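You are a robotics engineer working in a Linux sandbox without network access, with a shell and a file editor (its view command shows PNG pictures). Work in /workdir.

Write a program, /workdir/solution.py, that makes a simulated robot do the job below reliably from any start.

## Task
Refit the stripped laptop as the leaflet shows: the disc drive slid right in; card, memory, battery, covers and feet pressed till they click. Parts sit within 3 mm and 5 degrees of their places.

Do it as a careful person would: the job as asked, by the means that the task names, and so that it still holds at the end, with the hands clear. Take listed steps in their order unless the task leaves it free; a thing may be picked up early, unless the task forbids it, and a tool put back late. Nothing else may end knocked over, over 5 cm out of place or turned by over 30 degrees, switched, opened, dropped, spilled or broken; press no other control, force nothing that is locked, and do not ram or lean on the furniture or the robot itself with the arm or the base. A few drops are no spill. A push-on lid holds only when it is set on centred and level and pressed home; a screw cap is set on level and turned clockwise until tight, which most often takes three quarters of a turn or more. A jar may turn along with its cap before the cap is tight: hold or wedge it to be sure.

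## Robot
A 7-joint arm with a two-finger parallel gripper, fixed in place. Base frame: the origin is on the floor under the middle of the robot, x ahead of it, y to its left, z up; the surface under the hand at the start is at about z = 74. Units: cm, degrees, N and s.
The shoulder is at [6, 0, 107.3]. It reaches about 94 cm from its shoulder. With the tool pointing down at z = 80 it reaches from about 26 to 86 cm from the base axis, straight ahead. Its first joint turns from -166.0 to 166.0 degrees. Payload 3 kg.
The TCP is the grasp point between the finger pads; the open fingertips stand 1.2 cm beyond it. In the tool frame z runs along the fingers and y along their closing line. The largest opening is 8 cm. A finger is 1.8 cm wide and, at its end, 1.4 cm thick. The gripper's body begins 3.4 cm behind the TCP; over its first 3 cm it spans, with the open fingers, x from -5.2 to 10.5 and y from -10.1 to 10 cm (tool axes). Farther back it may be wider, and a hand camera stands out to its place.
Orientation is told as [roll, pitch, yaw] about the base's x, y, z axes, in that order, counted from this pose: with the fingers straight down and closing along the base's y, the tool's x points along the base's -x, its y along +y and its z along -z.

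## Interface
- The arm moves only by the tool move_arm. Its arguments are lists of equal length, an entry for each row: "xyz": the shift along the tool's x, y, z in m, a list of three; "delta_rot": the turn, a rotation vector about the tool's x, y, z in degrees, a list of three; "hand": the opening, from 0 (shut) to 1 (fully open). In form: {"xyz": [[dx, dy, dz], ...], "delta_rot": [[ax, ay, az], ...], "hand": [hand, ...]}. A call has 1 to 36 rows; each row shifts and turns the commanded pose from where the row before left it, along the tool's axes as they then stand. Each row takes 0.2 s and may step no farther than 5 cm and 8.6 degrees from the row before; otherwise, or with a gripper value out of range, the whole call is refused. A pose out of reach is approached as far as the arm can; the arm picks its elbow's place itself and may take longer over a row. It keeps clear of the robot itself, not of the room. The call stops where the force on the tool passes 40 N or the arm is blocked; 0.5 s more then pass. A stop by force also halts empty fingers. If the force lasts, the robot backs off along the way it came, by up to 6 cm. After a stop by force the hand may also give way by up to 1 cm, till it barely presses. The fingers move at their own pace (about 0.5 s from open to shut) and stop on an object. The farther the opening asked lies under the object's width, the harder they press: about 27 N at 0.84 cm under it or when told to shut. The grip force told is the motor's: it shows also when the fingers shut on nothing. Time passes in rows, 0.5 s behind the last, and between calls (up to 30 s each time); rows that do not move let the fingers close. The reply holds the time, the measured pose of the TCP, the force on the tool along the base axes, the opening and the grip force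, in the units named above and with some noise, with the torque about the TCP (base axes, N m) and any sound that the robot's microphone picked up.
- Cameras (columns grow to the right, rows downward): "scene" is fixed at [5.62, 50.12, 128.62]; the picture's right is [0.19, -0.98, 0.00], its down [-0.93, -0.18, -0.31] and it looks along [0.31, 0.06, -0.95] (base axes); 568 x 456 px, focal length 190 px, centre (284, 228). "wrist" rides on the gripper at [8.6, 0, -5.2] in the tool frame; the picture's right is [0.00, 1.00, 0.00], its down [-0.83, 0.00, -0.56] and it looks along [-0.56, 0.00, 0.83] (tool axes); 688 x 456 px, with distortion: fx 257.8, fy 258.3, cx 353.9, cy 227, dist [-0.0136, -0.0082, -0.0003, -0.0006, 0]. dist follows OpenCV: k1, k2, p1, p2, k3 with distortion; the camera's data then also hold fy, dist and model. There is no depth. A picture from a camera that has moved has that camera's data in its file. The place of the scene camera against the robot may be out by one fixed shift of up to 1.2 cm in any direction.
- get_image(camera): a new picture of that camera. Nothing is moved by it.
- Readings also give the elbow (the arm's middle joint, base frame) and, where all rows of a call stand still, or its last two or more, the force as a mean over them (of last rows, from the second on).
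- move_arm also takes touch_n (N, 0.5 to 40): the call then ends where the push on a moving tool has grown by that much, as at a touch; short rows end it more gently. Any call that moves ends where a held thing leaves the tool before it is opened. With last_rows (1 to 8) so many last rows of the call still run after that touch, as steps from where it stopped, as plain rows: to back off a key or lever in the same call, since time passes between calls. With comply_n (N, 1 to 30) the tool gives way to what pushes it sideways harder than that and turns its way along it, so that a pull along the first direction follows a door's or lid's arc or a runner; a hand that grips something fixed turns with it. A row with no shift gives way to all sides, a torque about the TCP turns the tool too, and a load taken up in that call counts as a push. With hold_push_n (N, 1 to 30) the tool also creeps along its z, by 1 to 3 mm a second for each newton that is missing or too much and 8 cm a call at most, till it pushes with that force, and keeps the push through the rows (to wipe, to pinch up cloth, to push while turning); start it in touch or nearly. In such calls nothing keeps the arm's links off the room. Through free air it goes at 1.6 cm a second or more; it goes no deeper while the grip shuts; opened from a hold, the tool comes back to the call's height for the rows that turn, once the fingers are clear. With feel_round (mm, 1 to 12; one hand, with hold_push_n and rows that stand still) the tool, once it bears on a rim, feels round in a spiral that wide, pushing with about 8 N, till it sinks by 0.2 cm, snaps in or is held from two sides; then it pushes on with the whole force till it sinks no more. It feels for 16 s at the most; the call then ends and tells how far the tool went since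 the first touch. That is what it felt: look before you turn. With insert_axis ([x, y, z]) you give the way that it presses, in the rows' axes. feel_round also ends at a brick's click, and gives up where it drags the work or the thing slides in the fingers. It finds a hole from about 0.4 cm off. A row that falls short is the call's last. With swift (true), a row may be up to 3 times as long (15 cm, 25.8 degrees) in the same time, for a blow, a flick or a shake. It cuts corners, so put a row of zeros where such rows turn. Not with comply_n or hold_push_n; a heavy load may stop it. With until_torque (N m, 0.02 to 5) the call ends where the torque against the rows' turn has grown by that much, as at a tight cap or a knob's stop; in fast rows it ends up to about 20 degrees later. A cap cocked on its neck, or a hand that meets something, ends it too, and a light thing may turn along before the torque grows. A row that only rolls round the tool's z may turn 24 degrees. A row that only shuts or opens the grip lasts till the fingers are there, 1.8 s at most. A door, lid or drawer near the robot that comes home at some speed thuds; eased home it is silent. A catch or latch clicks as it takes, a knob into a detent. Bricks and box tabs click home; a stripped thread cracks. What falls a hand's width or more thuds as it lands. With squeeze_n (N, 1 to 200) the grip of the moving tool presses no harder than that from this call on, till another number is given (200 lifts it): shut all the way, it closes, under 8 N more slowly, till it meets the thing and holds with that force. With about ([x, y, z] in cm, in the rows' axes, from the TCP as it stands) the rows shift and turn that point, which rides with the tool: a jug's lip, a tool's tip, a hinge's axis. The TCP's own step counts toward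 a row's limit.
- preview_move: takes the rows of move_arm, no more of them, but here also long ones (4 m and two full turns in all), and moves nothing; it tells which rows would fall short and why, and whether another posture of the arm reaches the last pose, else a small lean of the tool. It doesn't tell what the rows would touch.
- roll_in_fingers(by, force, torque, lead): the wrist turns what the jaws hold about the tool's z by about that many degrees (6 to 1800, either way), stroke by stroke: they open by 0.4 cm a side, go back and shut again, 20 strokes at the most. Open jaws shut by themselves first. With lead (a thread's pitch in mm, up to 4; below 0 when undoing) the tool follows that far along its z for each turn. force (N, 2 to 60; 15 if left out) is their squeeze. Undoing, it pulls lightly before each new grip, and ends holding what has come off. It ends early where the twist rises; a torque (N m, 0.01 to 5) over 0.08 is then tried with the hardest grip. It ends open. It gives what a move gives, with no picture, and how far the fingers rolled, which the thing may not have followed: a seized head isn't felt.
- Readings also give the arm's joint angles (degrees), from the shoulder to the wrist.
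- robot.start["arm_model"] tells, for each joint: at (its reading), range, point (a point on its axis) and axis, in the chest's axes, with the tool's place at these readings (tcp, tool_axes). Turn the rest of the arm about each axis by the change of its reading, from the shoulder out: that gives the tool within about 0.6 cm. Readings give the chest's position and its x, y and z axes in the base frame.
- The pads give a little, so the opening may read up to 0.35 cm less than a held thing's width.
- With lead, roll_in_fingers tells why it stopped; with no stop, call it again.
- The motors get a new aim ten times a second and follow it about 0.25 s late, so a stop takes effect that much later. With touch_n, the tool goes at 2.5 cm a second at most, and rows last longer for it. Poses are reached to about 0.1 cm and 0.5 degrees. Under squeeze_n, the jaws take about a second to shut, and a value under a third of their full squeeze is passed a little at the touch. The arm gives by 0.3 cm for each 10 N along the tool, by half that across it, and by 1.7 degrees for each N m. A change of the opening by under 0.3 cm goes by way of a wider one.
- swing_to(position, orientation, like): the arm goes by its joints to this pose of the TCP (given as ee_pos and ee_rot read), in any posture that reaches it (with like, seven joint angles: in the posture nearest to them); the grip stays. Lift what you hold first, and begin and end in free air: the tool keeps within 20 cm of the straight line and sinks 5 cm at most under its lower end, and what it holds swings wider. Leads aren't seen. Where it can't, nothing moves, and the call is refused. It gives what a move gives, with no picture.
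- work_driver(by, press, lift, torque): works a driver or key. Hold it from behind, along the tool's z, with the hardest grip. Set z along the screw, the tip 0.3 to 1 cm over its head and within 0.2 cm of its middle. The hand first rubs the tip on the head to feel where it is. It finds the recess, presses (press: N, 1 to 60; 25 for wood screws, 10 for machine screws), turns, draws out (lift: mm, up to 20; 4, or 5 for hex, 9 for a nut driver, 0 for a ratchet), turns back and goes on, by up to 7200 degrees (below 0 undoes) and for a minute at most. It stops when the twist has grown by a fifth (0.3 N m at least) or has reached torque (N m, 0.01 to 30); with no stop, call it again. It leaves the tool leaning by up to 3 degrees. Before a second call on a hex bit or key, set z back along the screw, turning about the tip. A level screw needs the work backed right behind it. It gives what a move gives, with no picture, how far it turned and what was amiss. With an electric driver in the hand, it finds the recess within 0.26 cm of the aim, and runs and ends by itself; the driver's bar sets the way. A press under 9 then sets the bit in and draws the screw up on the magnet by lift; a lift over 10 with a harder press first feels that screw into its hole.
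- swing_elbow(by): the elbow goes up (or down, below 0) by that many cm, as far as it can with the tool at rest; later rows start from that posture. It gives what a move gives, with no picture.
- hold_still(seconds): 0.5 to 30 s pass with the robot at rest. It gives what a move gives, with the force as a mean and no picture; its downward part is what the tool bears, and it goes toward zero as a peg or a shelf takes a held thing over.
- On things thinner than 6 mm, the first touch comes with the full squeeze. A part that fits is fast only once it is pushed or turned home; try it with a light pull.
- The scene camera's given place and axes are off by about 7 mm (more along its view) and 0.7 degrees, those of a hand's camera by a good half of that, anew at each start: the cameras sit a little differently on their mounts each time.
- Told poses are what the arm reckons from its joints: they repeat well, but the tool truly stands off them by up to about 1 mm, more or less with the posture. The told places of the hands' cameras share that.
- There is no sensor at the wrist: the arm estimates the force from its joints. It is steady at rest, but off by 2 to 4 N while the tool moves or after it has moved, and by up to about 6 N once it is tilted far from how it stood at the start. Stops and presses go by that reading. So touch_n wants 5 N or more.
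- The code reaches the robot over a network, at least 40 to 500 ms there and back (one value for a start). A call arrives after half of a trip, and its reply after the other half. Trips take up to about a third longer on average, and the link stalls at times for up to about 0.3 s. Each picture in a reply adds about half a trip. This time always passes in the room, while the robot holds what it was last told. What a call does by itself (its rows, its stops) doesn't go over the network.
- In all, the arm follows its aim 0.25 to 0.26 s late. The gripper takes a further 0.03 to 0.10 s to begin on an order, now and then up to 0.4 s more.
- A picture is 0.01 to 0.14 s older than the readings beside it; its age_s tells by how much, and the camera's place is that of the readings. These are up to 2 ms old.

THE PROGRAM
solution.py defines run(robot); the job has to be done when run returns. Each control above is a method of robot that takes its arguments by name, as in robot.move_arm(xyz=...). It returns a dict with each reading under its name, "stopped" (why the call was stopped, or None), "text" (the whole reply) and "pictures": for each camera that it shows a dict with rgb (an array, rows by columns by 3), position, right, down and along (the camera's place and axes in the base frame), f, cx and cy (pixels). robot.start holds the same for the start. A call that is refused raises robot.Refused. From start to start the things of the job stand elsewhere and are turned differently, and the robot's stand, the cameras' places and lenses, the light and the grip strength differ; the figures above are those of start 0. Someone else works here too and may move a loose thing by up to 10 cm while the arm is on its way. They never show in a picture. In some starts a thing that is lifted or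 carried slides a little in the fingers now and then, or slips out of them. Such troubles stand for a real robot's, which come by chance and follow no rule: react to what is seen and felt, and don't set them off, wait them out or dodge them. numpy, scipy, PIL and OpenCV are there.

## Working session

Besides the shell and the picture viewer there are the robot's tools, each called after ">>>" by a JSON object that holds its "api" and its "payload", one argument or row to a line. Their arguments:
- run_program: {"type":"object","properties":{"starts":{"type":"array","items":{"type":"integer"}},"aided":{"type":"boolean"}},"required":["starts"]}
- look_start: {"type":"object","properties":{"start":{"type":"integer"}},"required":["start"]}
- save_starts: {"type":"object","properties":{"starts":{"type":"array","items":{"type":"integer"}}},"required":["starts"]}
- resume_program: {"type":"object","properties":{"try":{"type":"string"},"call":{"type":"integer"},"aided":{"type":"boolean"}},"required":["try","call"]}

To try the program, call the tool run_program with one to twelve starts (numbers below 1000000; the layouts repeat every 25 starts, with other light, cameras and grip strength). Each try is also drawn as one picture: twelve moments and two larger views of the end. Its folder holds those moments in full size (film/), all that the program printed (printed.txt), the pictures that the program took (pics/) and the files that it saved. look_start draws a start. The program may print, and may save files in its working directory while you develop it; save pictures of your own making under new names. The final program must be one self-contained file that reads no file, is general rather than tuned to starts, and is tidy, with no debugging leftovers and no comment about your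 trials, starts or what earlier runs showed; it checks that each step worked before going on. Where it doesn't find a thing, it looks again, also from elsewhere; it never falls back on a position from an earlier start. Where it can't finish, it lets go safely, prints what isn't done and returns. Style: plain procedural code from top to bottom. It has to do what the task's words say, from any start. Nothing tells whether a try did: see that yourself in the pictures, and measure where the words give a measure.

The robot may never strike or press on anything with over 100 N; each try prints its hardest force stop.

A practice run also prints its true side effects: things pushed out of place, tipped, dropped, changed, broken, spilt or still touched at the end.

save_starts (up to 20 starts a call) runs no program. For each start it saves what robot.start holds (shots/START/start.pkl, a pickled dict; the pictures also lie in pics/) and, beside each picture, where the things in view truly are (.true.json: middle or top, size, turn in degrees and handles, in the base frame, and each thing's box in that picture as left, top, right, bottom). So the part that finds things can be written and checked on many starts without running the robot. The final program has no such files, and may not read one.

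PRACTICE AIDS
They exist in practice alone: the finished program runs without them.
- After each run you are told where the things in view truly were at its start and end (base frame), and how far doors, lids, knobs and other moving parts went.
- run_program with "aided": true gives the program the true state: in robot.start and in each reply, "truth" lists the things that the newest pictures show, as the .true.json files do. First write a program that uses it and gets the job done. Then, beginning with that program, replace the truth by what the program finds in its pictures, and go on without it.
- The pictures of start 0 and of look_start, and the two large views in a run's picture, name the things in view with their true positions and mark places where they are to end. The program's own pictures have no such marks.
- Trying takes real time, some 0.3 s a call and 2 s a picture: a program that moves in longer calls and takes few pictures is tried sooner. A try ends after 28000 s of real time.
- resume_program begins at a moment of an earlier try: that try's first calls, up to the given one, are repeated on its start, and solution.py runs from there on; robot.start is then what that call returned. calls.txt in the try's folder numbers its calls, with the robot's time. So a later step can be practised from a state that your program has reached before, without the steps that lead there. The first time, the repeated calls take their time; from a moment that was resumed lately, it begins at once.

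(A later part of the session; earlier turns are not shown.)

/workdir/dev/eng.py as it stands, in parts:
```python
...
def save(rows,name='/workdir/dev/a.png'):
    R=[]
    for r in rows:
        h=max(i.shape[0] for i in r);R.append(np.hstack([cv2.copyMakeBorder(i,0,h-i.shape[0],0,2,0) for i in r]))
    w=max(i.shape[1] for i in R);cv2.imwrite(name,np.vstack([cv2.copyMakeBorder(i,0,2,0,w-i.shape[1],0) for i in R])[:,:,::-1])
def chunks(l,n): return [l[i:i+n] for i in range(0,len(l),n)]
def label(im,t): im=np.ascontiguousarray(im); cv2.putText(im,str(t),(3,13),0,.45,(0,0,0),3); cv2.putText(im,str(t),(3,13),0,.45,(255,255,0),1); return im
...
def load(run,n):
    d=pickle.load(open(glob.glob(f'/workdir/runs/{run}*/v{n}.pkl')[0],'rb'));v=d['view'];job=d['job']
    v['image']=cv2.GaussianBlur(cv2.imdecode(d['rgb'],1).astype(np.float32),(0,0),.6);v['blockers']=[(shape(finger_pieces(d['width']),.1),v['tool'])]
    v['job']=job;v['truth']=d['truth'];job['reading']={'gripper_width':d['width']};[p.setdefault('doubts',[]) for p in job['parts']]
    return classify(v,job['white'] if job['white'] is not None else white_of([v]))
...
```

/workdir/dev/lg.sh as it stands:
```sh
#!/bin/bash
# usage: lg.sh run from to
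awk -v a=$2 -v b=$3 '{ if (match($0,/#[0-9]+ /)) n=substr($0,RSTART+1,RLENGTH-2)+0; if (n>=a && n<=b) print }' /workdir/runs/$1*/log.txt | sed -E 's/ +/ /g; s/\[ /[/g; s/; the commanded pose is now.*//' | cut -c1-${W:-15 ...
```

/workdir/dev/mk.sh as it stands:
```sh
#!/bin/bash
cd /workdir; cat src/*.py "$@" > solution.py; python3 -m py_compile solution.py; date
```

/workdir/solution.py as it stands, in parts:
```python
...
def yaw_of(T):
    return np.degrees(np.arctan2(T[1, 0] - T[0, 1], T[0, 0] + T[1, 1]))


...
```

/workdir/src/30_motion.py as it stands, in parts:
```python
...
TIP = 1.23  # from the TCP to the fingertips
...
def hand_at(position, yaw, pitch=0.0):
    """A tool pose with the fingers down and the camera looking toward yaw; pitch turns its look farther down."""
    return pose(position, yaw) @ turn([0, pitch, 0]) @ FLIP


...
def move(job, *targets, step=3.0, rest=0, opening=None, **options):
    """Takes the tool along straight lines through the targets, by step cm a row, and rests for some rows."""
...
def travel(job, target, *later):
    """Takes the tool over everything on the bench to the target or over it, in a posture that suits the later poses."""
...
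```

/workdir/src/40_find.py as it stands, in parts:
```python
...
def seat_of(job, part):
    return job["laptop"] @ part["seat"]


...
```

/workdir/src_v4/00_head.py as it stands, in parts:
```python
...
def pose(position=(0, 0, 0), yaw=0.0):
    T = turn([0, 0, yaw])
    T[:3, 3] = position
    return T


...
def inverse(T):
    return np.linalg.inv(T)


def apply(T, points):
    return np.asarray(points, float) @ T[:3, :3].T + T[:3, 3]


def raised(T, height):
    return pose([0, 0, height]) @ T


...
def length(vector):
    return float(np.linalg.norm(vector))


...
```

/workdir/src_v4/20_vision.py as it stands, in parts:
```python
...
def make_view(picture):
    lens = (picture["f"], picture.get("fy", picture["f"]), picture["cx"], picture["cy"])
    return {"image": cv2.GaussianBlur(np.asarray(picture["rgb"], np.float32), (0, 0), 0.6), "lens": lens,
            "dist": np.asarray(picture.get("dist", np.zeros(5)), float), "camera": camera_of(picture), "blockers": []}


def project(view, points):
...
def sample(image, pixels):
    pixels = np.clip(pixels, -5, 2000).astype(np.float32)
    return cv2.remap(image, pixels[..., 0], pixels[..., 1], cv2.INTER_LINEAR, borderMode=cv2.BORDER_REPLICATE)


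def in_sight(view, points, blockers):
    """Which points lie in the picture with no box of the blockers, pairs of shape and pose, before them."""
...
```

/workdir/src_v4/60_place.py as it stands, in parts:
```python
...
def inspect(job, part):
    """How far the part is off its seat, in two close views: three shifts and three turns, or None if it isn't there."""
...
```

>>> {"api": "run_program", "payload": {
  "starts": [315,316,317,318,319,320,321,322,323,324,326,327]
}}

```text
start 315: the program ran to its end; ended at 1095 s after 647 calls; force stops 2, the hardest at 40 N; side effects: none; picture: runs/043_start315/film.png
truly, at the start (base frame, cm): laptop processor middle [11.5, -40.2, 75.5], turned -136.0 degrees; heat pipe middle [70.0, -20.1, 75.9], turned -135.0 degrees; laptop fan middle [6.2, -45.1, 75.8], turned -135.0 degrees; small solid-state disk middle [8.1, -56.5, 75.7], turned -45.0 degrees; slim disc drive middle [52.0, -6.6, 76.2], turned -135.0 degrees; wireless card middle [1.7, -50.7, 75.5], turned -131.0 degrees; laptop memory stick middle [17.1, -45.2, 75.4], turned -132.0 degrees; laptop memory stick middle [13.6, -51.1, 75.4], turned -135.0 degrees; long battery pack middle [70.5, 8.8, 74.9], turned 138.0 degrees; vented bay cover middle [61.4, -15.9, 75.8], turned -135.0 degrees; plain bay cover middle [24.5, -61.0, 75.8], turned -135.0 degrees; push-in foot middle [37.8, -52.4, 74.8], turned 34.0 degrees; push-in foot middle [18.7, -28.5, 74.8], turned -174.0 degrees; stripped laptop middle [37.1, -31.5, 75.6], turned -135.0 degrees
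truly, at the end (base frame, cm): slim disc drive middle [42.3, -21.3, 76.1], turned -135.0 degrees; long battery pack middle [43.7, -37.7, 76.5], turned -135.0 degrees; vented bay cover middle [33.4, -36.7, 77.5], turned -135.0 degrees; plain bay cover middle [27.7, -30.8, 77.5], turned -135.0 degrees; push-in foot middle [33.8, -46.9, 77.5], turned 45.0 degrees; push-in foot middle [53.1, -28.0, 77.5], turned -135.0 degrees; stripped laptop middle [37.3, -31.2, 75.6], turned -135.0 degrees; leaflet middle [61.4, -56.7, 87.3], turned -133.0 degrees
All parts are fitted.

start 316: the program ran to its end; ended at 904 s after 689 calls; force stops 0; side effects: none; picture: runs/043_start316/film.png
truly, at the start (base frame, cm): laptop processor middle [35.3, -10.0, 74.5], turned -88.0 degrees; heat pipe middle [58.8, 45.3, 75.9], turned -90.0 degrees; laptop fan middle [31.3, -17.5, 75.8], turned -90.0 degrees; small solid-state disk middle [40.7, -24.2, 75.7], turned 0.0 degrees; slim disc drive middle [36.5, 42.1, 76.2], turned -90.0 degrees; wireless card middle [30.9, -23.7, 75.2], turned -89.0 degrees; laptop memory stick middle [42.4, -10.2, 75.4], turned -92.0 degrees; laptop memory stick middle [40.1, -16.4, 75.4], turned -96.0 degrees; long battery pack middle [44.7, 65.1, 74.9], turned 0.0 degrees; vented bay cover middle [49.7, 42.2, 75.8], turned -90.0 degrees; plain bay cover middle [56.5, -16.2, 75.8], turned -90.0 degrees; push-in foot middle [63.6, 20.2, 74.8], turned -32.0 degrees; push-in foot middle [49.0, -19.8, 75.1], turned -176.0 degrees; stripped laptop middle [43.5, 14.0, 75.6], turned -90.0 degrees; leaflet middle [78.1, 13.4, 87.3], turned -93.0 degrees
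truly, at the end (base frame, cm): slim disc drive middle [39.8, 24.6, 76.1], turned -90.0 degrees; long battery pack middle [52.4, 14.0, 76.3], turned -90.0 degrees; vented bay cover middle [44.5, 7.5, 77.5], turned -90.0 degrees; plain bay cover middle [36.3, 7.5, 77.5], turned -90.0 degrees; push-in foot middle [52.1, 0.5, 77.5], turned 90.0 degrees; push-in foot middle [52.2, 27.5, 77.5], turned -90.0 degrees; stripped laptop middle [43.4, 14.1, 75.6], turned -90.0 degrees; leaflet middle [78.1, 13.4, 87.3], turned -93.0 degrees
All parts are fitted.

start 317: the program ran to its end; ended at 1115 s after 699 calls; force stops 2, the hardest at 40 N; side effects: none; picture: runs/043_start317/film.png
truly, at the start (base frame, cm): laptop processor middle [32.7, -10.3, 75.3], turned -90.0 degrees; heat pipe middle [58.7, 45.3, 75.9], turned -90.0 degrees; laptop fan middle [31.3, -17.5, 75.8], turned -90.0 degrees; small solid-state disk middle [40.6, -24.1, 75.7], turned 1.0 degrees; slim disc drive middle [33.2, 38.9, 76.2], turned 88.0 degrees; wireless card middle [32.8, -25.3, 75.1], turned -91.0 degrees; laptop memory stick middle [45.1, -11.0, 75.1], turned -106.0 degrees; laptop memory stick middle [40.7, -16.5, 75.4], turned -90.0 degrees; long battery pack middle [38.1, 62.1, 75.1], turned -19.0 degrees; vented bay cover middle [49.7, 42.2, 75.8], turned -90.0 degrees; plain bay cover middle [56.5, -16.2, 75.8], turned -90.0 degrees; push-in foot middle [28.4, 7.1, 74.8], turned 79.0 degrees; push-in foot middle [62.2, 7.1, 74.8], turned -141.0 degrees
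truly, at the end (base frame, cm): slim disc drive middle [39.9, 24.8, 76.1], turned -90.0 degrees; long battery pack middle [52.5, 14.3, 76.4], turned -90.0 degrees; vented bay cover middle [44.5, 7.7, 77.5], turned -90.0 degrees; plain bay cover middle [36.3, 7.7, 77.5], turned -90.0 degrees; push-in foot middle [52.2, 27.8, 77.5], turned 90.0 degrees; push-in foot middle [52.1, 0.8, 77.5], turned -91.0 degrees; stripped laptop middle [43.4, 14.3, 75.6], turned -90.0 degrees; leaflet middle [80.1, 9.9, 87.3], turned -86.0 degrees
All parts are fitted.

start 318: the program ran to its end; ended at 989 s after 674 calls; force stops 1, the hardest at 40 N; side effects: none; picture: runs/043_start318/film.png
truly, at the start (base frame, cm): laptop processor middle [39.8, 18.3, 75.5], turned -38.0 degrees; heat pipe middle [20.1, 77.1, 75.9], turned -45.0 degrees; laptop fan middle [45.1, 13.3, 75.8], turned -45.0 degrees; small solid-state disk middle [56.3, 15.5, 75.7], turned 44.0 degrees; slim disc drive middle [3.0, 56.5, 76.2], turned -62.0 degrees; wireless card middle [48.7, 9.7, 74.5], turned -48.0 degrees; laptop memory stick middle [46.5, 25.2, 75.4], turned -45.0 degrees; laptop memory stick middle [51.3, 21.4, 75.4], turned -39.0 degrees; long battery pack middle [-4.8, 77.3, 75.1], turned -164.0 degrees; vented bay cover middle [15.3, 67.8, 75.8], turned -47.0 degrees; plain bay cover middle [62.0, 32.0, 75.8], turned -45.0 degrees; push-in foot middle [69.6, 45.9, 74.8], turned 145.0 degrees; push-in foot middle [49.6, 57.4, 74.8], turned -92.0 degrees; stripped laptop middle [31.5, 44.2, 75.6], turned -45.0 degrees
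truly, at the end (base frame, cm): slim disc drive middle [21.4, 49.3, 76.1], turned -45.0 degrees; long battery pack middle [37.8, 50.7, 76.3], turned -45.0 degrees; vented bay cover middle [36.8, 40.5, 77.5], turned -46.0 degrees; plain bay cover middle [30.9, 34.7, 77.5], turned -46.0 degrees; push-in foot middle [47.0, 40.9, 77.5], turned -46.0 degrees; push-in foot middle [28.1, 60.1, 77.5], turned -45.0 degrees; stripped laptop middle [31.3, 44.3, 75.6], turned -45.0 degrees; leaflet middle [57.1, 72.4, 87.3], turned -43.0 degrees
All parts are fitted.

start 319: the program ran to its end; ended at 993 s after 689 calls; force stops 1, the hardest at 40 N; side effects: none; picture: runs/043_start319/film.png
truly, at the start (base frame, cm): laptop processor middle [44.2, 20.9, 75.3], turned -43.0 degrees; heat pipe middle [23.7, 80.6, 75.9], turned -45.0 degrees; laptop fan middle [49.0, 16.9, 75.8], turned -49.0 degrees; small solid-state disk middle [60.0, 18.7, 75.7], turned 45.0 degrees; slim disc drive middle [5.2, 66.2, 75.9], turned -139.0 degrees; wireless card middle [53.4, 11.4, 75.5], turned -47.0 degrees; laptop memory stick middle [50.0, 28.8, 75.4], turned -45.0 degrees; laptop memory stick middle [56.0, 26.7, 75.4], turned -32.0 degrees; long battery pack middle [-5.4, 76.6, 75.1], turned 66.0 degrees; vented bay cover middle [19.4, 72.1, 75.8], turned -45.0 degrees; plain bay cover middle [64.9, 35.1, 75.8], turned -45.0 degrees; push-in foot middle [74.5, 22.2, 74.8], turned -173.0 degrees; push-in foot middle [53.8, 35.5, 75.1], turned 74.0 degrees; stripped laptop middle [35.0, 47.7, 75.6], turned -45.0 degrees
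truly, at the end (base frame, cm): slim disc drive middle [25.0, 52.5, 76.1], turned -45.0 degrees; long battery pack middle [41.4, 54.1, 76.3], turned -46.0 degrees; vented bay cover middle [40.5, 43.8, 77.5], turned -45.0 degrees; plain bay cover middle [34.7, 38.0, 77.5], turned -45.0 degrees; push-in foot middle [50.7, 44.3, 77.5], turned 135.0 degrees; push-in foot middle [31.7, 63.4, 77.5], turned 135.0 degrees; stripped laptop middle [35.0, 47.6, 75.6], turned -45.0 degrees; leaflet middle [61.0, 74.6, 87.3], turned -47.0 degrees
All parts are fitted.

start 320: the program ran to its end; ended at 1137 s after 679 calls; force stops 0; side effects: none; picture: runs/043_start320/film.png
truly, at the start (base frame, cm): laptop processor middle [51.1, 22.6, 75.5], turned -39.0 degrees; heat pipe middle [30.7, 80.6, 75.9], turned -45.0 degrees; laptop fan middle [55.7, 16.8, 75.8], turned -45.0 degrees; small solid-state disk middle [66.7, 19.1, 75.7], turned 48.0 degrees; slim disc drive middle [15.0, 58.4, 76.2], turned 38.0 degrees; wireless card middle [61.6, 11.4, 75.5], turned -42.0 degrees; laptop memory stick middle [57.7, 28.9, 75.4], turned -42.0 degrees; laptop memory stick middle [65.7, 27.7, 75.0], turned -49.0 degrees; long battery pack middle [9.4, 73.3, 75.2], turned 45.0 degrees; vented bay cover middle [26.5, 72.1, 75.8], turned -45.0 degrees; plain bay cover middle [72.6, 35.6, 75.8], turned -45.0 degrees; push-in foot middle [68.2, 10.6, 74.8], turned -22.0 degrees; push-in foot middle [54.2, 63.1, 74.8], turned -95.0 degrees; coin cell middle [-11.3, 82.7, 75.5], turned -45.0 degrees
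truly, at the end (base frame, cm): slim disc drive middle [32.0, 52.9, 76.1], turned -45.0 degrees; long battery pack middle [48.4, 54.4, 76.5], turned -45.0 degrees; vented bay cover middle [47.4, 44.1, 77.5], turned -45.0 degrees; plain bay cover middle [41.6, 38.3, 77.5], turned -45.0 degrees; push-in foot middle [38.6, 63.7, 77.5], turned 135.0 degrees; push-in foot middle [57.6, 44.6, 77.5], turned -47.0 degrees; stripped laptop middle [41.9, 47.9, 75.6], turned -45.0 degrees; leaflet middle [71.1, 66.3, 87.3], turned -48.0 degrees
All parts are fitted.

start 321: the program ran to its end; ended at 919 s after 641 calls; force stops 0; side effects: none; picture: runs/043_start321/film.png
truly, at the start (base frame, cm): laptop processor middle [31.2, -14.4, 75.5], turned -89.0 degrees; heat pipe middle [58.7, 40.3, 75.9], turned -90.0 degrees; laptop fan middle [31.3, -22.5, 75.8], turned -90.0 degrees; small solid-state disk middle [40.7, -29.2, 75.7], turned 0.0 degrees; slim disc drive middle [36.5, 37.1, 76.2], turned -90.0 degrees; wireless card middle [31.3, -30.0, 75.5], turned -90.0 degrees; laptop memory stick middle [40.1, -14.6, 75.4], turned -84.0 degrees; laptop memory stick middle [40.6, -21.9, 75.4], turned -99.0 degrees; long battery pack middle [36.1, 58.1, 75.1], turned -157.0 degrees; vented bay cover middle [49.7, 37.2, 75.8], turned -90.0 degrees; plain bay cover middle [56.6, -21.5, 75.8], turned -92.0 degrees; push-in foot middle [33.0, -36.9, 74.8], turned -137.0 degrees; push-in foot middle [47.8, -18.9, 75.1], turned 180.0 degrees; stripped laptop middle [43.5, 9.0, 75.6], turned -90.0 degrees
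truly, at the end (base frame, cm): slim disc drive middle [39.9, 19.7, 76.1], turned -90.0 degrees; long battery pack middle [52.5, 9.2, 76.4], turned -90.0 degrees; vented bay cover middle [44.6, 2.6, 77.5], turned -90.0 degrees; plain bay cover middle [36.4, 2.6, 77.5], turned -90.0 degrees; push-in foot middle [52.3, 22.7, 77.5], turned 90.0 degrees; push-in foot middle [52.1, -4.3, 77.5], turned 90.0 degrees; stripped laptop middle [43.4, 9.2, 75.6], turned -90.0 degrees; leaflet middle [79.9, 13.6, 87.3], turned -90.0 degrees
All parts are fitted.

start 322: the program ran to its end; ended at 864 s after 643 calls; force stops 1, the hardest at 40 N; side effects: none; picture: runs/043_start322/film.png
truly, at the start (base frame, cm): laptop processor middle [42.8, 22.6, 75.5], turned -45.0 degrees; heat pipe middle [23.7, 80.6, 75.9], turned -45.0 degrees; laptop fan middle [48.6, 16.8, 75.8], turned -45.0 degrees; small solid-state disk middle [60.0, 18.7, 75.7], turned 45.0 degrees; slim disc drive middle [10.2, 62.6, 76.2], turned -45.0 degrees; wireless card middle [55.1, 12.8, 75.1], turned -40.0 degrees; laptop memory stick middle [48.3, 27.0, 75.4], turned -40.0 degrees; laptop memory stick middle [55.2, 24.6, 75.4], turned -70.0 degrees; long battery pack middle [-2.8, 77.7, 75.2], turned 15.0 degrees; vented bay cover middle [19.7, 72.9, 75.8], turned -48.0 degrees; plain bay cover middle [65.5, 35.6, 75.8], turned -45.0 degrees; push-in foot middle [47.3, 63.0, 74.8], turned -58.0 degrees; push-in foot middle [72.1, 25.1, 75.1], turned 23.0 degrees; stripped laptop middle [35.0, 47.7, 75.6], turned -45.0 degrees
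truly, at the end (base frame, cm): slim disc drive middle [24.8, 52.7, 76.1], turned -45.0 degrees; long battery pack middle [41.3, 54.2, 76.4], turned -45.0 degrees; vented bay cover middle [40.3, 43.9, 77.5], turned -45.0 degrees; plain bay cover middle [34.5, 38.2, 77.5], turned -45.0 degrees; push-in foot middle [50.6, 44.4, 77.5], turned -45.0 degrees; push-in foot middle [31.6, 63.6, 77.5], turned 134.0 degrees; stripped laptop middle [34.8, 47.8, 75.6], turned -45.0 degrees; leaflet middle [62.8, 72.0, 87.3], turned -50.0 degrees
All parts are fitted.

start 323: the program ran to its end; ended at 1079 s after 712 calls; force stops 0; side effects: none; picture: runs/043_start323/film.png
truly, at the start (base frame, cm): laptop processor middle [46.9, 18.6, 75.5], turned -45.0 degrees; heat pipe middle [27.2, 77.1, 75.9], turned -45.0 degrees; laptop fan middle [52.2, 13.3, 75.8], turned -45.0 degrees; small solid-state disk middle [63.6, 15.2, 75.7], turned 45.0 degrees; slim disc drive middle [13.7, 59.1, 76.2], turned -45.0 degrees; wireless card middle [57.2, 7.3, 75.5], turned -44.0 degrees; laptop memory stick middle [52.4, 24.5, 75.4], turned -47.0 degrees; laptop memory stick middle [58.8, 21.1, 75.4], turned -63.0 degrees; long battery pack middle [-0.4, 78.0, 75.3], turned 144.0 degrees; vented bay cover middle [23.0, 68.5, 75.8], turned -45.0 degrees; plain bay cover middle [69.1, 32.0, 75.8], turned -45.0 degrees; push-in foot middle [51.5, 57.0, 74.8], turned 90.0 degrees; push-in foot middle [78.5, 21.8, 74.8], turned -39.0 degrees
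truly, at the end (base frame, cm): slim disc drive middle [28.3, 49.3, 76.1], turned -45.0 degrees; long battery pack middle [44.7, 50.8, 76.4], turned -45.0 degrees; vented bay cover middle [43.7, 40.6, 77.5], turned -45.0 degrees; plain bay cover middle [37.9, 34.8, 77.5], turned -45.0 degrees; push-in foot middle [54.0, 41.0, 77.5], turned 134.0 degrees; stripped laptop middle [38.2, 44.4, 75.6], turned -45.0 degrees; leaflet middle [57.0, 75.3, 87.3], turned -44.0 degrees
All parts are fitted.

start 324: the program ran to its end; ended at 1098 s after 789 calls; force stops 0; side effects: none; picture: runs/043_start324/film.png
truly, at the start (base frame, cm): laptop processor middle [39.5, 26.2, 75.5], turned -46.0 degrees; heat pipe middle [20.1, 84.2, 75.9], turned -45.0 degrees; laptop fan middle [45.0, 21.0, 75.8], turned -43.0 degrees; small solid-state disk middle [56.5, 22.3, 75.7], turned 45.0 degrees; slim disc drive middle [6.6, 61.3, 76.2], turned 135.0 degrees; wireless card middle [50.5, 15.5, 75.5], turned -37.0 degrees; laptop memory stick middle [45.7, 31.3, 75.4], turned -37.0 degrees; laptop memory stick middle [53.2, 30.2, 75.3], turned -37.0 degrees; long battery pack middle [-5.5, 76.9, 75.2], turned -177.0 degrees; vented bay cover middle [15.9, 75.6, 75.8], turned -45.0 degrees; plain bay cover middle [62.0, 39.1, 75.8], turned -45.0 degrees; push-in foot middle [55.7, 50.3, 74.8], turned -95.0 degrees; push-in foot middle [65.3, 47.9, 74.8], turned -29.0 degrees; stripped laptop middle [31.5, 51.3, 75.6], turned -45.0 degrees
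truly, at the end (base frame, cm): slim disc drive middle [21.3, 56.4, 76.1], turned -45.0 degrees; long battery pack middle [37.7, 57.9, 76.4], turned -45.0 degrees; vented bay cover middle [36.7, 47.7, 77.5], turned -45.0 degrees; plain bay cover middle [30.9, 41.9, 77.5], turned -45.0 degrees; push-in foot middle [27.9, 67.3, 77.5], turned -45.0 degrees; push-in foot middle [47.0, 48.1, 77.5], turned 135.0 degrees; stripped laptop middle [31.2, 51.5, 75.6], turned -45.0 degrees; leaflet middle [52.6, 75.7, 87.3], turned -50.0 degrees
All parts are fitted.

start 326: the program ran to its end; ended at 965 s after 692 calls; force stops 0; side effects: none; picture: runs/043_start326/film.png
truly, at the start (base frame, cm): laptop processor middle [13.9, -30.1, 75.3], turned -133.0 degrees; heat pipe middle [73.6, -9.5, 75.9], turned -135.0 degrees; laptop fan middle [9.8, -34.5, 75.8], turned -135.0 degrees; small solid-state disk middle [12.1, -45.8, 75.7], turned -47.0 degrees; slim disc drive middle [52.9, 6.2, 76.2], turned -116.0 degrees; wireless card middle [5.0, -38.6, 75.2], turned -121.0 degrees; laptop memory stick middle [21.0, -34.6, 75.4], turned -135.0 degrees; laptop memory stick middle [16.1, -39.5, 75.4], turned -137.0 degrees; long battery pack middle [70.9, 18.5, 75.1], turned -24.0 degrees; vented bay cover middle [65.0, -5.3, 75.8], turned -135.0 degrees; plain bay cover middle [28.5, -51.4, 75.8], turned -135.0 degrees; push-in foot middle [42.4, -42.1, 74.8], turned 29.0 degrees; push-in foot middle [50.0, -34.8, 74.8], turned 157.0 degrees; stripped laptop middle [40.7, -20.9, 75.6], turned -135.0 degrees
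truly, at the end (base frame, cm): slim disc drive middle [45.6, -10.7, 76.1], turned -135.0 degrees; long battery pack middle [47.0, -27.1, 76.4], turned -135.0 degrees; vented bay cover middle [36.8, -26.2, 77.5], turned -135.0 degrees; plain bay cover middle [31.0, -20.3, 77.5], turned -135.0 degrees; push-in foot middle [37.2, -36.4, 77.5], turned -135.0 degrees; push-in foot middle [56.4, -17.4, 77.5], turned -135.0 degrees; stripped laptop middle [40.6, -20.7, 75.6], turned -135.0 degrees; leaflet middle [57.5, -54.7, 87.3], turned -127.0 degrees
All parts are fitted.

start 327: the program ran to its end; ended at 1059 s after 740 calls; force stops 1, the hardest at 40 N; side effects: none; picture: runs/043_start327/film.png
truly, at the start (base frame, cm): laptop processor middle [31.2, -14.9, 75.5], turned -88.0 degrees; heat pipe middle [58.8, 40.3, 75.9], turned -90.0 degrees; laptop fan middle [31.6, -22.3, 75.8], turned -89.0 degrees; small solid-state disk middle [40.7, -29.2, 75.7], turned 0.0 degrees; slim disc drive middle [35.3, 39.2, 76.2], turned 4.0 degrees; wireless card middle [31.7, -29.4, 75.5], turned -100.0 degrees; laptop memory stick middle [39.7, -15.2, 75.4], turned -89.0 degrees; laptop memory stick middle [40.8, -21.1, 75.4], turned -92.0 degrees; long battery pack middle [36.1, 58.0, 75.3], turned 63.0 degrees; vented bay cover middle [50.0, 37.1, 75.8], turned -87.0 degrees; plain bay cover middle [56.5, -21.2, 75.8], turned -90.0 degrees; push-in foot middle [62.2, 8.5, 74.8], turned 87.0 degrees; push-in foot middle [60.4, 14.2, 74.8], turned 19.0 degrees; stripped laptop middle [43.5, 9.0, 75.6], turned -90.0 degrees; leaflet middle [76.5, 0.1, 87.3], turned -88.0 degrees
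truly, at the end (base frame, cm): slim disc drive middle [39.9, 19.5, 76.1], turned -90.0 degrees; long battery pack middle [52.6, 9.0, 76.4], turned -90.0 degrees; vented bay cover middle [44.6, 2.4, 77.5], turned -90.0 degrees; plain bay cover middle [36.4, 2.4, 77.5], turned -90.0 degrees; push-in foot middle [52.2, -4.5, 77.5], turned 90.0 degrees; push-in foot middle [52.3, 22.5, 77.5], turned 90.0 degrees; stripped laptop middle [43.4, 9.0, 75.6], turned -90.0 degrees; leaflet middle [76.5, 0.1, 87.3], turned -88.0 degrees
All parts are fitted.
```

```bash
cd /workdir && ls runs/043_start315 runs/043_start315/pics | head -20; ls runs/043_start315/pics | wc -l; f=$(ls runs/043_start315/pics/*wrist*.json | sed -n 20p); echo $f; cat $f; cat runs/043_start315/printed.txt
```

```text
runs/043_start315:
calls.txt
film
film.png
pics
printed.txt
solution.py

runs/043_start315/pics:
000_scene.json
000_scene.png
000_wrist.json
000_wrist.png
004_wrist.json
004_wrist.png
008_wrist.json
008_wrist.png
012_wrist.json
012_wrist.png
015_wrist.json
246
runs/043_start315/pics/088_wrist.json
{"position": [38.54, -24.36, 86.73], "right": [0.9939, -0.1109, 0.0003], "down": [-0.0921, -0.8236, 0.5596], "along": [-0.0619, -0.5562, -0.8287], "f": 257.8, "cx": 353.9, "cy": 227.0, "fy": 258.3, "dist": [-0.0136, -0.0082, -0.0003, -0.0006, 0], "model": "radial", "age_s": 0.018}All parts are fitted.
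```

View /workdir/runs/043_start323/film.png

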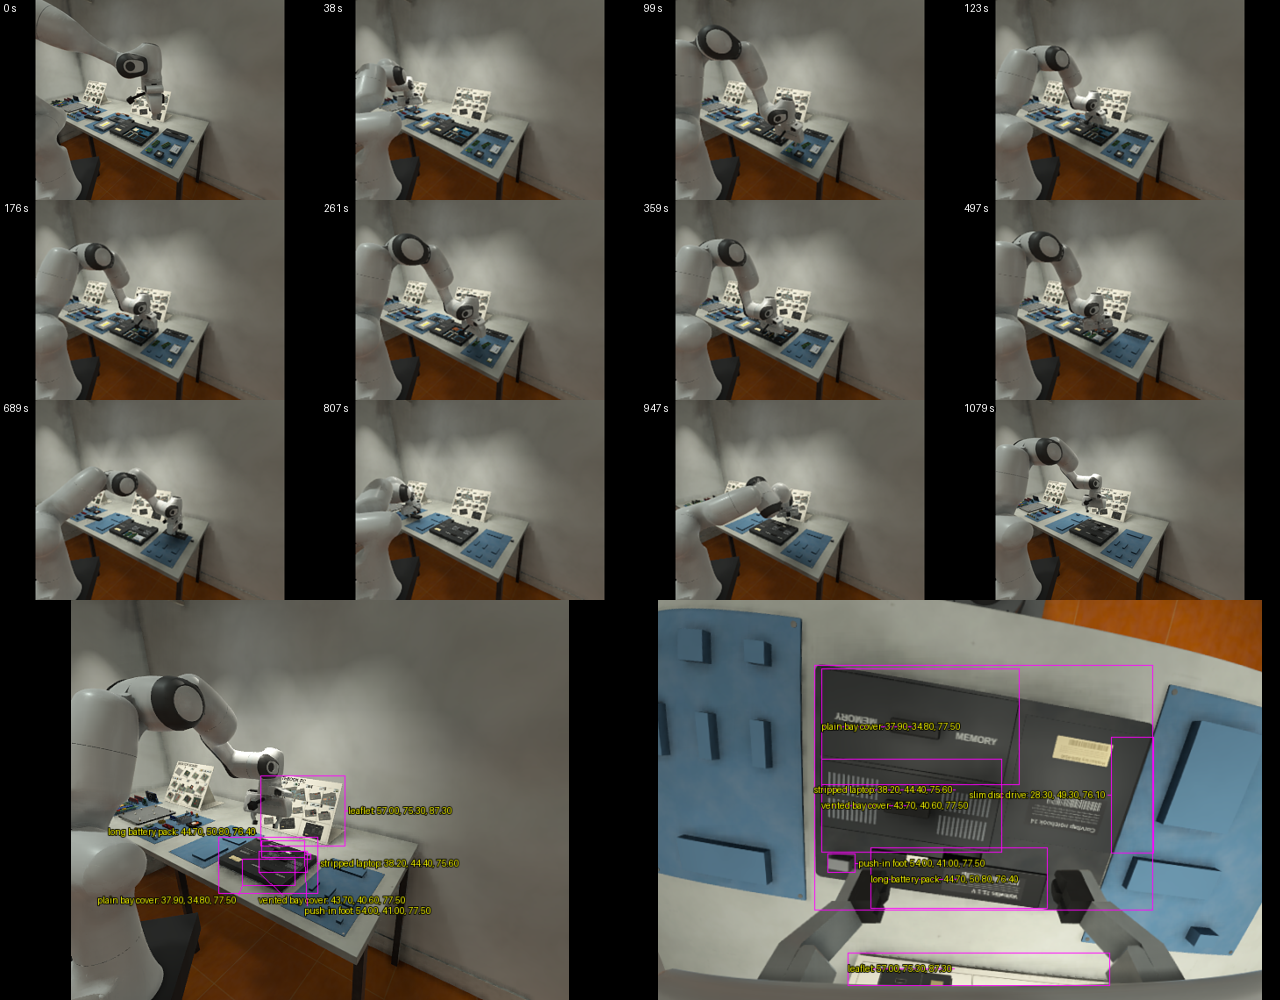

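```bash
cd /workdir && cat > dev/ver.py <<'E'
exec(open('/workdir/dev/eng.py').read())
import json
def check(run,END):
  tiles=[];print('start  worst xy / z of drive, battery, covers, feet (true end positions)')
  for st,(L,yaw,P) in END.items():
    T=pose([*L,74],yaw)
    want=np.array([(-10.5,-3.6,2.15),(0,9.02,2.33),(6.6,1.2,3.5),(6.6,-7,3.5),(13.5,8.8,3.5),(-13.5,8.8,3.5)])
    best=None
    for dy in np.arange(-.5,.51,.1):
        Q=apply(inverse(T@pose(yaw=dy)),P);e=np.array([q-want[np.argmin(np.linalg.norm(want-q,axis=1))] for q in Q])
        if best is None or (e**2).sum()<(best**2).sum(): best=e
    print(st,np.linalg.norm(best,axis=1))
    fs=sorted(glob.glob(f'/workdir/runs/{run}_start{st}/pics/*_wrist.json'),key=lambda f:int(os.path.basename(f).split('_')[0]))
    V=[]
    for f in fs:
        c=json.load(open(f));p,a=np.array(c['position']),np.array(c['along']);V.append((f,c,apply(inverse(T),p+a*(76.5-p[2])/a[2]),p[2]-74))
    k=[i for i,v in enumerate(V) if length(v[2][:2]-[-18,-3.6])<6 and int(os.path.basename(v[0]).split('_')[0])>280][0]
    j=[i for i in range(k) if length(V[i][2][:2]-[11.6,-7])<5][-1]
    x,y=np.meshgrid(np.arange(-4,17,.05),np.arange(6,-12,-.05));pts=apply(T,np.stack([x,y,0*x+2.6],-1))
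    f,c,_,_=V[j-1];v=make_view(dict(c,rgb=cv2.imread(f[:-4]+'png')[...,::-1]))
    f,c,_,_=V[j];w=make_view(dict(c,rgb=cv2.imread(f[:-4]+'png')[...,::-1]))
    ok=in_sight(v,pts.reshape(-1,3),[]).reshape(x.shape)[...,None]
    im=np.where(ok,sample(v['image'],project(v,pts)),sample(w['image'],project(w,pts)))
    tiles.append(label((255*(im/255)**.7).astype(np.uint8),st))
  return tiles
E
cat > /tmp/a.py <<'E'
exec(open('/workdir/dev/ver.py').read())
END={315:((37.3,-31.2),-135,[(42.3,-21.3,76.1),(43.7,-37.7,76.5),(33.4,-36.7,77.5),(27.7,-30.8,77.5),(33.8,-46.9,77.5),(53.1,-28.0,77.5)]),
316:((43.4,14.1),-90,[(39.8,24.6,76.1),(52.4,14.0,76.3),(44.5,7.5,77.5),(36.3,7.5,77.5),(52.1,.5,77.5),(52.2,27.5,77.5)]),
317:((43.4,14.3),-90,[(39.9,24.8,76.1),(52.5,14.3,76.4),(44.5,7.7,77.5),(36.3,7.7,77.5),(52.2,27.8,77.5),(52.1,.8,77.5)]),
318:((31.3,44.3),-45,[(21.4,49.3,76.1),(37.8,50.7,76.3),(36.8,40.5,77.5),(30.9,34.7,77.5),(47.0,40.9,77.5),(28.1,60.1,77.5)]),
319:((35.0,47.6),-45,[(25.0,52.5,76.1),(41.4,54.1,76.3),(40.5,43.8,77.5),(34.7,38.0,77.5),(50.7,44.3,77.5),(31.7,63.4,77.5)]),
320:((41.9,47.9),-45,[(32.0,52.9,76.1),(48.4,54.4,76.5),(47.4,44.1,77.5),(41.6,38.3,77.5),(38.6,63.7,77.5),(57.6,44.6,77.5)]),
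321:((43.4,9.2),-90,[(39.9,19.7,76.1),(52.5,9.2,76.4),(44.6,2.6,77.5),(36.4,2.6,77.5),(52.3,22.7,77.5),(52.1,-4.3,77.5)]),
322:((34.8,47.8),-45,[(24.8,52.7,76.1),(41.3,54.2,76.4),(40.3,43.9,77.5),(34.5,38.2,77.5),(50.6,44.4,77.5),(31.6,63.6,77.5)]),
323:((38.2,44.4),-45,[(28.3,49.3,76.1),(44.7,50.8,76.4),(43.7,40.6,77.5),(37.9,34.8,77.5),(54.0,41.0,77.5)]),
324:((31.2,51.5),-45,[(21.3,56.4,76.1),(37.7,57.9,76.4),(36.7,47.7,77.5),(30.9,41.9,77.5),(27.9,67.3,77.5),(47.0,48.1,77.5)]),
326:((40.6,-20.7),-135,[(45.6,-10.7,76.1),(47.0,-27.1,76.4),(36.8,-26.2,77.5),(31.0,-20.3,77.5),(37.2,-36.4,77.5),(56.4,-17.4,77.5)]),
327:((43.4,9.0),-90,[(39.9,19.5,76.1),(52.6,9.0,76.4),(44.6,2.4,77.5),(36.4,2.4,77.5),(52.2,-4.5,77.5),(52.3,22.5,77.5)])}
t=check('043',END)
e=cv2.imread(sorted(glob.glob('/workdir/runs/043_start323/film/*'))[-1]);print(sorted(os.listdir('/workdir/runs/043_start323/film')),e.shape)
save(chunks(t,4))
E
python3 /tmp/a.py; tail -14 runs/043_start323/calls.txt
```

```text
start  worst xy / z of drive, battery, covers, feet (true end positions)
315 [0.07 0.2  0.04 0.04 0.06 0.01]
316 [0.09 0.05 0.05 0.07 0.04 0.1 ]
317 [0.08 0.11 0.08 0.08 0.06 0.06]
318 [0.08 0.11 0.06 0.05 0.06 0.02]
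319 [0.06 0.13 0.02 0.02 0.07 0.04]
320 [0.13 0.24 0.03 0.02 0.03 0.08]
321 [0.08 0.11 0.02 0.03 0.06 0.06]
322 [0.08 0.13 0.05 0.04 0.05 0.04]
323 [0.07 0.13 0.04 0.02 0.05]
324 [0.07 0.13 0.04 0.02 0.04 0.05]
326 [0.1  0.09 0.05 0.07 0.05 0.06]
327 [0.08 0.2  0.02 0.03 0.06 0.06]
['00_0s.png', '01_38s.png', '02_99s.png', '03_123s.png', '04_176s.png', '05_261s.png', '06_359s.png', '07_497s.png', '08_689s.png', '09_807s.png', '10_947s.png', '11_1079s.png'] (400, 640, 3)
699 1061.3 s swing_to
700 1062.3 s move_arm
701 1062.5 s get_image
702 1065.6 s swing_to
703 1067.2 s move_arm
704 1068.5 s move_arm
705 1069.7 s move_arm
706 1070.8 s move_arm
707 1072.0 s move_arm
708 1073.9 s move_arm
709 1075.9 s swing_to
710 1077.5 s swing_to
711 1078.8 s move_arm
712 1079.1 s get_image
```

View /workdir/dev/a.png

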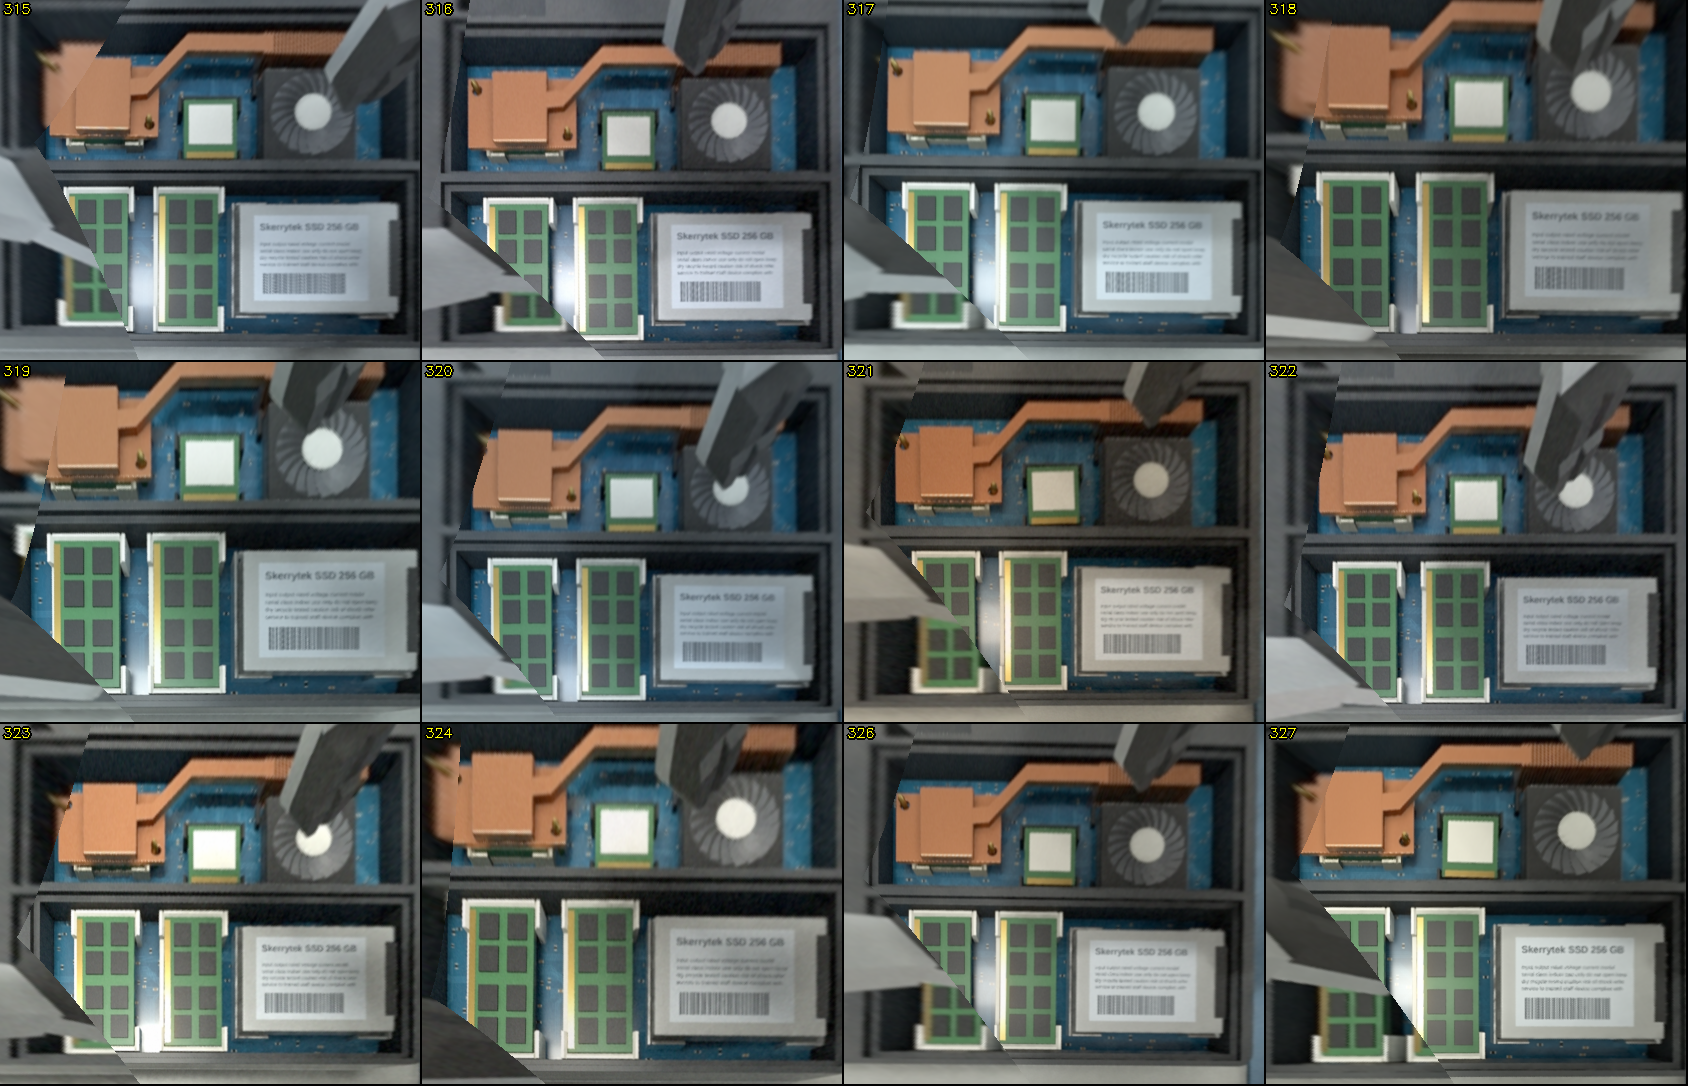

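```bash
cd /workdir && cp solution.py solution_v4.py; W=140 dev/lg.sh 040_start238 545 577 | grep -v refit; cat > /tmp/a.py <<'E'
exec(open('/workdir/dev/eng.py').read())
import re
for run in sorted(glob.glob('/workdir/runs/0[34][0-9]_*'))[25:]:
    fs=sorted(glob.glob(run+'/v*.pkl'),key=lambda f:int(re.findall(r'v(\d+).pkl',f)[0]))
    if len(fs)<30: continue
    d=pickle.load(open(fs[-1],'rb'));t={t['name']:t for t in d['truth']}
    if 'long battery pack' in t and 'stripped laptop' in t:
        a,b=t['long battery pack'],t['stripped laptop']
        print(run[14:],apply(inverse(pose([*b['centre'][:2],74],yaw_of(d['job']['laptop']))),a['centre']),a['tilt'],a['foot_top_z'])
E
python3 /tmp/a.py
```

```text
 #545 mo t918 [-0.01 9.02 6.25 0.2 0.1 -179.62] F [-0.1 1.3 -1.8] w 4.68
 #546 mo t920 [-0.01 9.03 6.04 0.2 0.1 -179.62] F [0.1 0.9 -1.7] w 4.68
 #547 mo t921 [-0.01 9.01 5.76 0.2 0.1 -179.62] F [0.1 1. -1.1] w 4.68
 #548 mo t922 [-0.01 9.01 5.52 0.2 0.1 -179.62] F [-0.1 0.8 -1.3] w 4.68
 #549 mo t924 [0.05 9.04 5.35 0.2 0.1 -179.62] F [0.1 0.8 0.1] w 4.68
 #550 mo t925 [0.02 9. 5.15 0.2 0.1 -179.62] F [-0.2 0.6 1. ] w 4.68
 #551 mo t927 [0.02 9.03 4.93 0.2 0.1 -179.62] F [0.1 0.4 1.3] w 4.68
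 #552 mo t928 [0.03 9.04 4.76 0.2 0.1 -179.62] F [0.1 0.1 3.1] w 4.68
 ease_in [0. 9.02 4.12 0.2 0.34 -179.96] (2.1, np.float64(0.36)) left 0.63
 #553 mo t929 [0.03 9.04 4.76 0.2 0.1 -179.62] F [0.1 1.8 -0.9] w 4.68
 #554 mo t931 [0.03 9.04 4.77 0.2 0.1 179.88] F [0.3 0.6 0.5] w 5.19
 #555 mo t933 [-0.01 8.96 7. 0.2 0.1 179.88] F [-0. 0.3 1.7] w 5.19
-> put_in True
inspect battery
 #556 mo t934 [-0.04 8.95 7.55 0.2 0.1 179.88] F [0.4 0.6 1. ] w 5.19
 #560 mo t943 [-0.05 9.01 7.51 0. -0.2 43.58] F [-0.3 -0.1 0.7] w 7.96
 #565 mo t950 [0.04 9.02 7.53 0.2 -0.1 143.38] F [1.1 0.6 1.4] w 7.96
 laptop [38.42 37.13 74.01] -45.15 s 0.71 (v561,v566) 0.7085680689707974
 pin battery ([-0. 9.09 1.99 0.1 0.03 0.39],0.84) (v561,v566)
-> inspect [0. 0.06 0.62 0.03 -0.01 0.36]
press battery 0.45
 #570 mo t961 [0.04 9.06 7.53 0.1 -0.1 0.25] F [-0.7 0.5 1.5] w 0.0
 #571 mo t963 [0.02 9.09 5.62 0.1 -0.1 0.25] F [-0.1 0.4 1.8] w 0.0
 #572 mo t964 [0.02 9.1 5.36 0.1 -0.1 0.25] F [-0. 0.3 1.8] w 0.0
 #573 mo t966 [0.04 9.08 5.09 0.1 -0.1 0.25] F [-0.4 0.1 1.6] w 0.0
 #574 mo t967 [0.04 9.11 5.04 0.1 -0.1 0.25] F [-0.4 -1.3 5.5] w 0.0
 #575 mo t968 [0.03 9.13 4.92 0.1 -0.1 0.25] F [-0.2 -1.8 7.4] w 0.0
 #576 mo t970 [0.03 9.14 4.64 0.3 -0.1 0.25] F [1.1 0.4 6.5] w 0.0 ('heard', 'snap')
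 ease_in [0. 9.08 4.47 0. 0. -0. ] (np.float64(1.1226679308544192), -0.45, 0.45) left 0.17
 #577 mo t972 [0.02 9.1 7.15 0.1 -0.1 0.25] F [0.4 0.8 0.1] w 0.0
-> press None
===== 11 foot call 577
locate foot
035_start122 [-47.51  -5.56   1.2 ] 2 [74.0, 76.3]
036_start125 [-0.04  9.12  2.4 ] 0 [75.4, 77.4]
036_start126 [-0.09  9.05  2.3 ] 0 [75.4, 77.3]
036_start128 [-0.03  9.05  2.4 ] 0 [75.5, 77.4]
036_start129 [0.02 9.12 2.4 ] 0 [75.4, 77.3]
036_start132 [0.07 9.12 2.3 ] 0 [75.4, 77.3]
036_start135 [0.06 8.98 2.4 ] 0 [75.4, 77.3]
036_start138 [-0.02  9.05  2.4 ] 0 [75.5, 77.4]
036_start139 [0.04 9.12 2.4 ] 0 [75.4, 77.4]
036_start141 [0.05 9.1  2.4 ] 0 [75.4, 77.4]
036_start144 [-0.05  9.05  2.4 ] 0 [75.4, 77.5]
036_start145 [-0.09  9.05  2.5 ] 0 [75.5, 77.4]
036_start149 [0.04 8.98 2.5 ] 0 [75.5, 77.4]
038_start132 [-0.01  9.05  2.4 ] 0 [75.5, 77.4]
039_start125 [-0.07  9.05  2.4 ] 0 [75.4, 77.4]
039_start127 [0.07 9.2  2.3 ] 0 [75.4, 77.3]
039_start133 [-0.07  9.19  2.4 ] 0 [75.4, 77.4]
039_start134 [0.04 9.12 2.4 ] 0 [75.4, 77.4]
039_start136 [0.06 9.1  2.4 ] 0 [75.4, 77.4]
039_start137 [-0.05  9.05  2.4 ] 0 [75.4, 77.3]
039_start138 [0.01 9.12 2.4 ] 0 [75.4, 77.3]
039_start140 [0.12 9.05 2.5 ] 0 [75.5, 77.4]
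039_start143 [0.07 9.19 2.3 ] 0 [75.4, 77.3]
039_start145 [0.02 8.98 2.4 ] 0 [75.5, 77.4]
039_start149 [-0.05  9.05  2.3 ] 0 [75.4, 77.3]
039_start150 [-0.05  9.19  2.5 ] 0 [75.5, 77.4]
040_start230 [-0.    9.12  2.4 ] 0 [75.5, 77.4]
040_start231 [-0.05  9.05  2.4 ] 0 [75.4, 77.4]
040_start232 [0.   9.19 2.4 ] 0 [75.4, 77.4]
040_start233 [-0.05  9.05  2.4 ] 0 [75.4, 77.4]
040_start234 [0.01 9.12 2.4 ] 0 [75.4, 77.3]
040_start235 [0.09 9.12 2.3 ] 0 [75.4, 77.3]
040_start236 [0.03 9.1  2.3 ] 0 [75.4, 77.3]
040_start237 [0.04 9.12 2.3 ] 0 [75.4, 77.3]
040_start238 [0.01 9.12 2.5 ] 0 [75.5, 77.4]
040_start239 [-50.66  -8.24   0.9 ] 0 [74.0, 75.9]
040_start250 [0.01 9.12 2.3 ] 0 [75.4, 77.3]
040_start275 [-0.03  9.12  2.4 ] 0 [75.4, 77.3]
041_start239 [-0.06  9.05  2.4 ] 0 [75.4, 77.4]
```

```bash
cd /workdir && cat > dev/probe_bat.py <<'E'

import pickle
def run(robot):
    job=pickle.load(open('/workdir/runs/040_start238/job11_577.pkl','rb'));job.pop('n');job['robot']=robot
    part=job['parts'][10]
    def tr():
        r=robot.get_image(camera='wrist');print([(t['centre'],t['tilt'],t['foot_top_z']) for t in r['truth'] if 'battery' in t['name']])
    tr();print(inspect(job,part).round(2))
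    tool=seat_of(job,part)@hand_at([0,0,1.86+TIP],0)
    travel(job,tool);move(job,rest=2,opening=0)
    for h in (.6,.3,.15,0,-.15,-.3,-.45,-.6):
        move(job,raised(tool,h),step=.15,rest=3);r=job['reading'];print(h,round(job['tool'][2,3]-tool[2,3],2),r.get('mean force'),r.get('heard'))
    tr();move(job,raised(tool,2.5),step=.5,rest=3);tr();print(inspect(job,part).round(2))
E
dev/mk.sh dev/probe_bat.py
```

```text
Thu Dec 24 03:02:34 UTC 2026
```

>>> {"api": "resume_program", "payload": {
  "try": "040_start238",
  "call": 577,
  "aided": true
}}

```text
start 238: the program ran to its end; ended at 1038 s after 38 calls; force stops 0; side effects: none; picture: runs/044_start238/film.png
truly, at the start (base frame, cm): laptop processor middle [47.4, 10.8, 75.5], turned -35.0 degrees; heat pipe middle [27.2, 70.0, 75.9], turned -45.0 degrees; laptop fan middle [52.1, 6.5, 75.8], turned -42.0 degrees; small solid-state disk middle [63.6, 8.1, 75.7], turned 45.0 degrees; slim disc drive middle [13.7, 52.0, 76.2], turned -45.0 degrees; wireless card middle [56.0, 2.6, 74.5], turned -49.0 degrees; laptop memory stick middle [56.2, 19.7, 75.3], turned -58.0 degrees; laptop memory stick middle [59.3, 14.2, 75.4], turned -46.0 degrees; long battery pack middle [8.6, 66.2, 75.2], turned 43.0 degrees; vented bay cover middle [23.8, 61.8, 75.8], turned -45.0 degrees; plain bay cover middle [69.1, 25.0, 75.8], turned -45.0 degrees; push-in foot middle [39.9, 58.2, 74.8], turned 149.0 degrees; push-in foot middle [70.3, 13.8, 75.1], turned 80.0 degrees; stripped laptop middle [38.5, 37.1, 75.6], turned -45.0 degrees
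truly, at the end (base frame, cm): slim disc drive middle [28.5, 42.0, 76.1], turned -45.0 degrees; long battery pack middle [44.9, 43.6, 76.3], turned -45.0 degrees; vented bay cover middle [44.0, 33.3, 77.5], turned -45.0 degrees; plain bay cover middle [38.1, 27.5, 77.5], turned -45.0 degrees; push-in foot middle [39.9, 58.2, 74.8], turned 149.0 degrees; stripped laptop middle [38.4, 37.1, 75.6], turned -45.0 degrees; leaflet middle [57.0, 63.3, 87.3], turned -47.0 degrees
[([44.9, 43.6, 76.5], 0, [75.5, 77.4])]
[ 0.02  0.12  0.14 -0.82 -0.1   0.23]
0.6 0.71 [0.66, 0.51, 2.08] None
0.3 0.38 [0.71, 0.33, 1.99] None
0.15 0.28 [0.8, 0.64, 2.16] None
0 0.14 [0.63, 0.56, 4.3] None
-0.15 0.14 [1.07, 2.01, 6.64] None
-0.3 0.03 [1.03, 1.2, 7.66] None
-0.45 0.02 [0.24, 0.77, 10.46] None
-0.6 0.02 [-0.96, -0.52, 14.71] None
[([44.9, 43.6, 76.3], 0, [75.4, 77.3])]
[([44.9, 43.6, 76.3], 0, [75.4, 77.3])]
[ 0.01  0.12  0.02 -1.05 -0.04  0.25]
```

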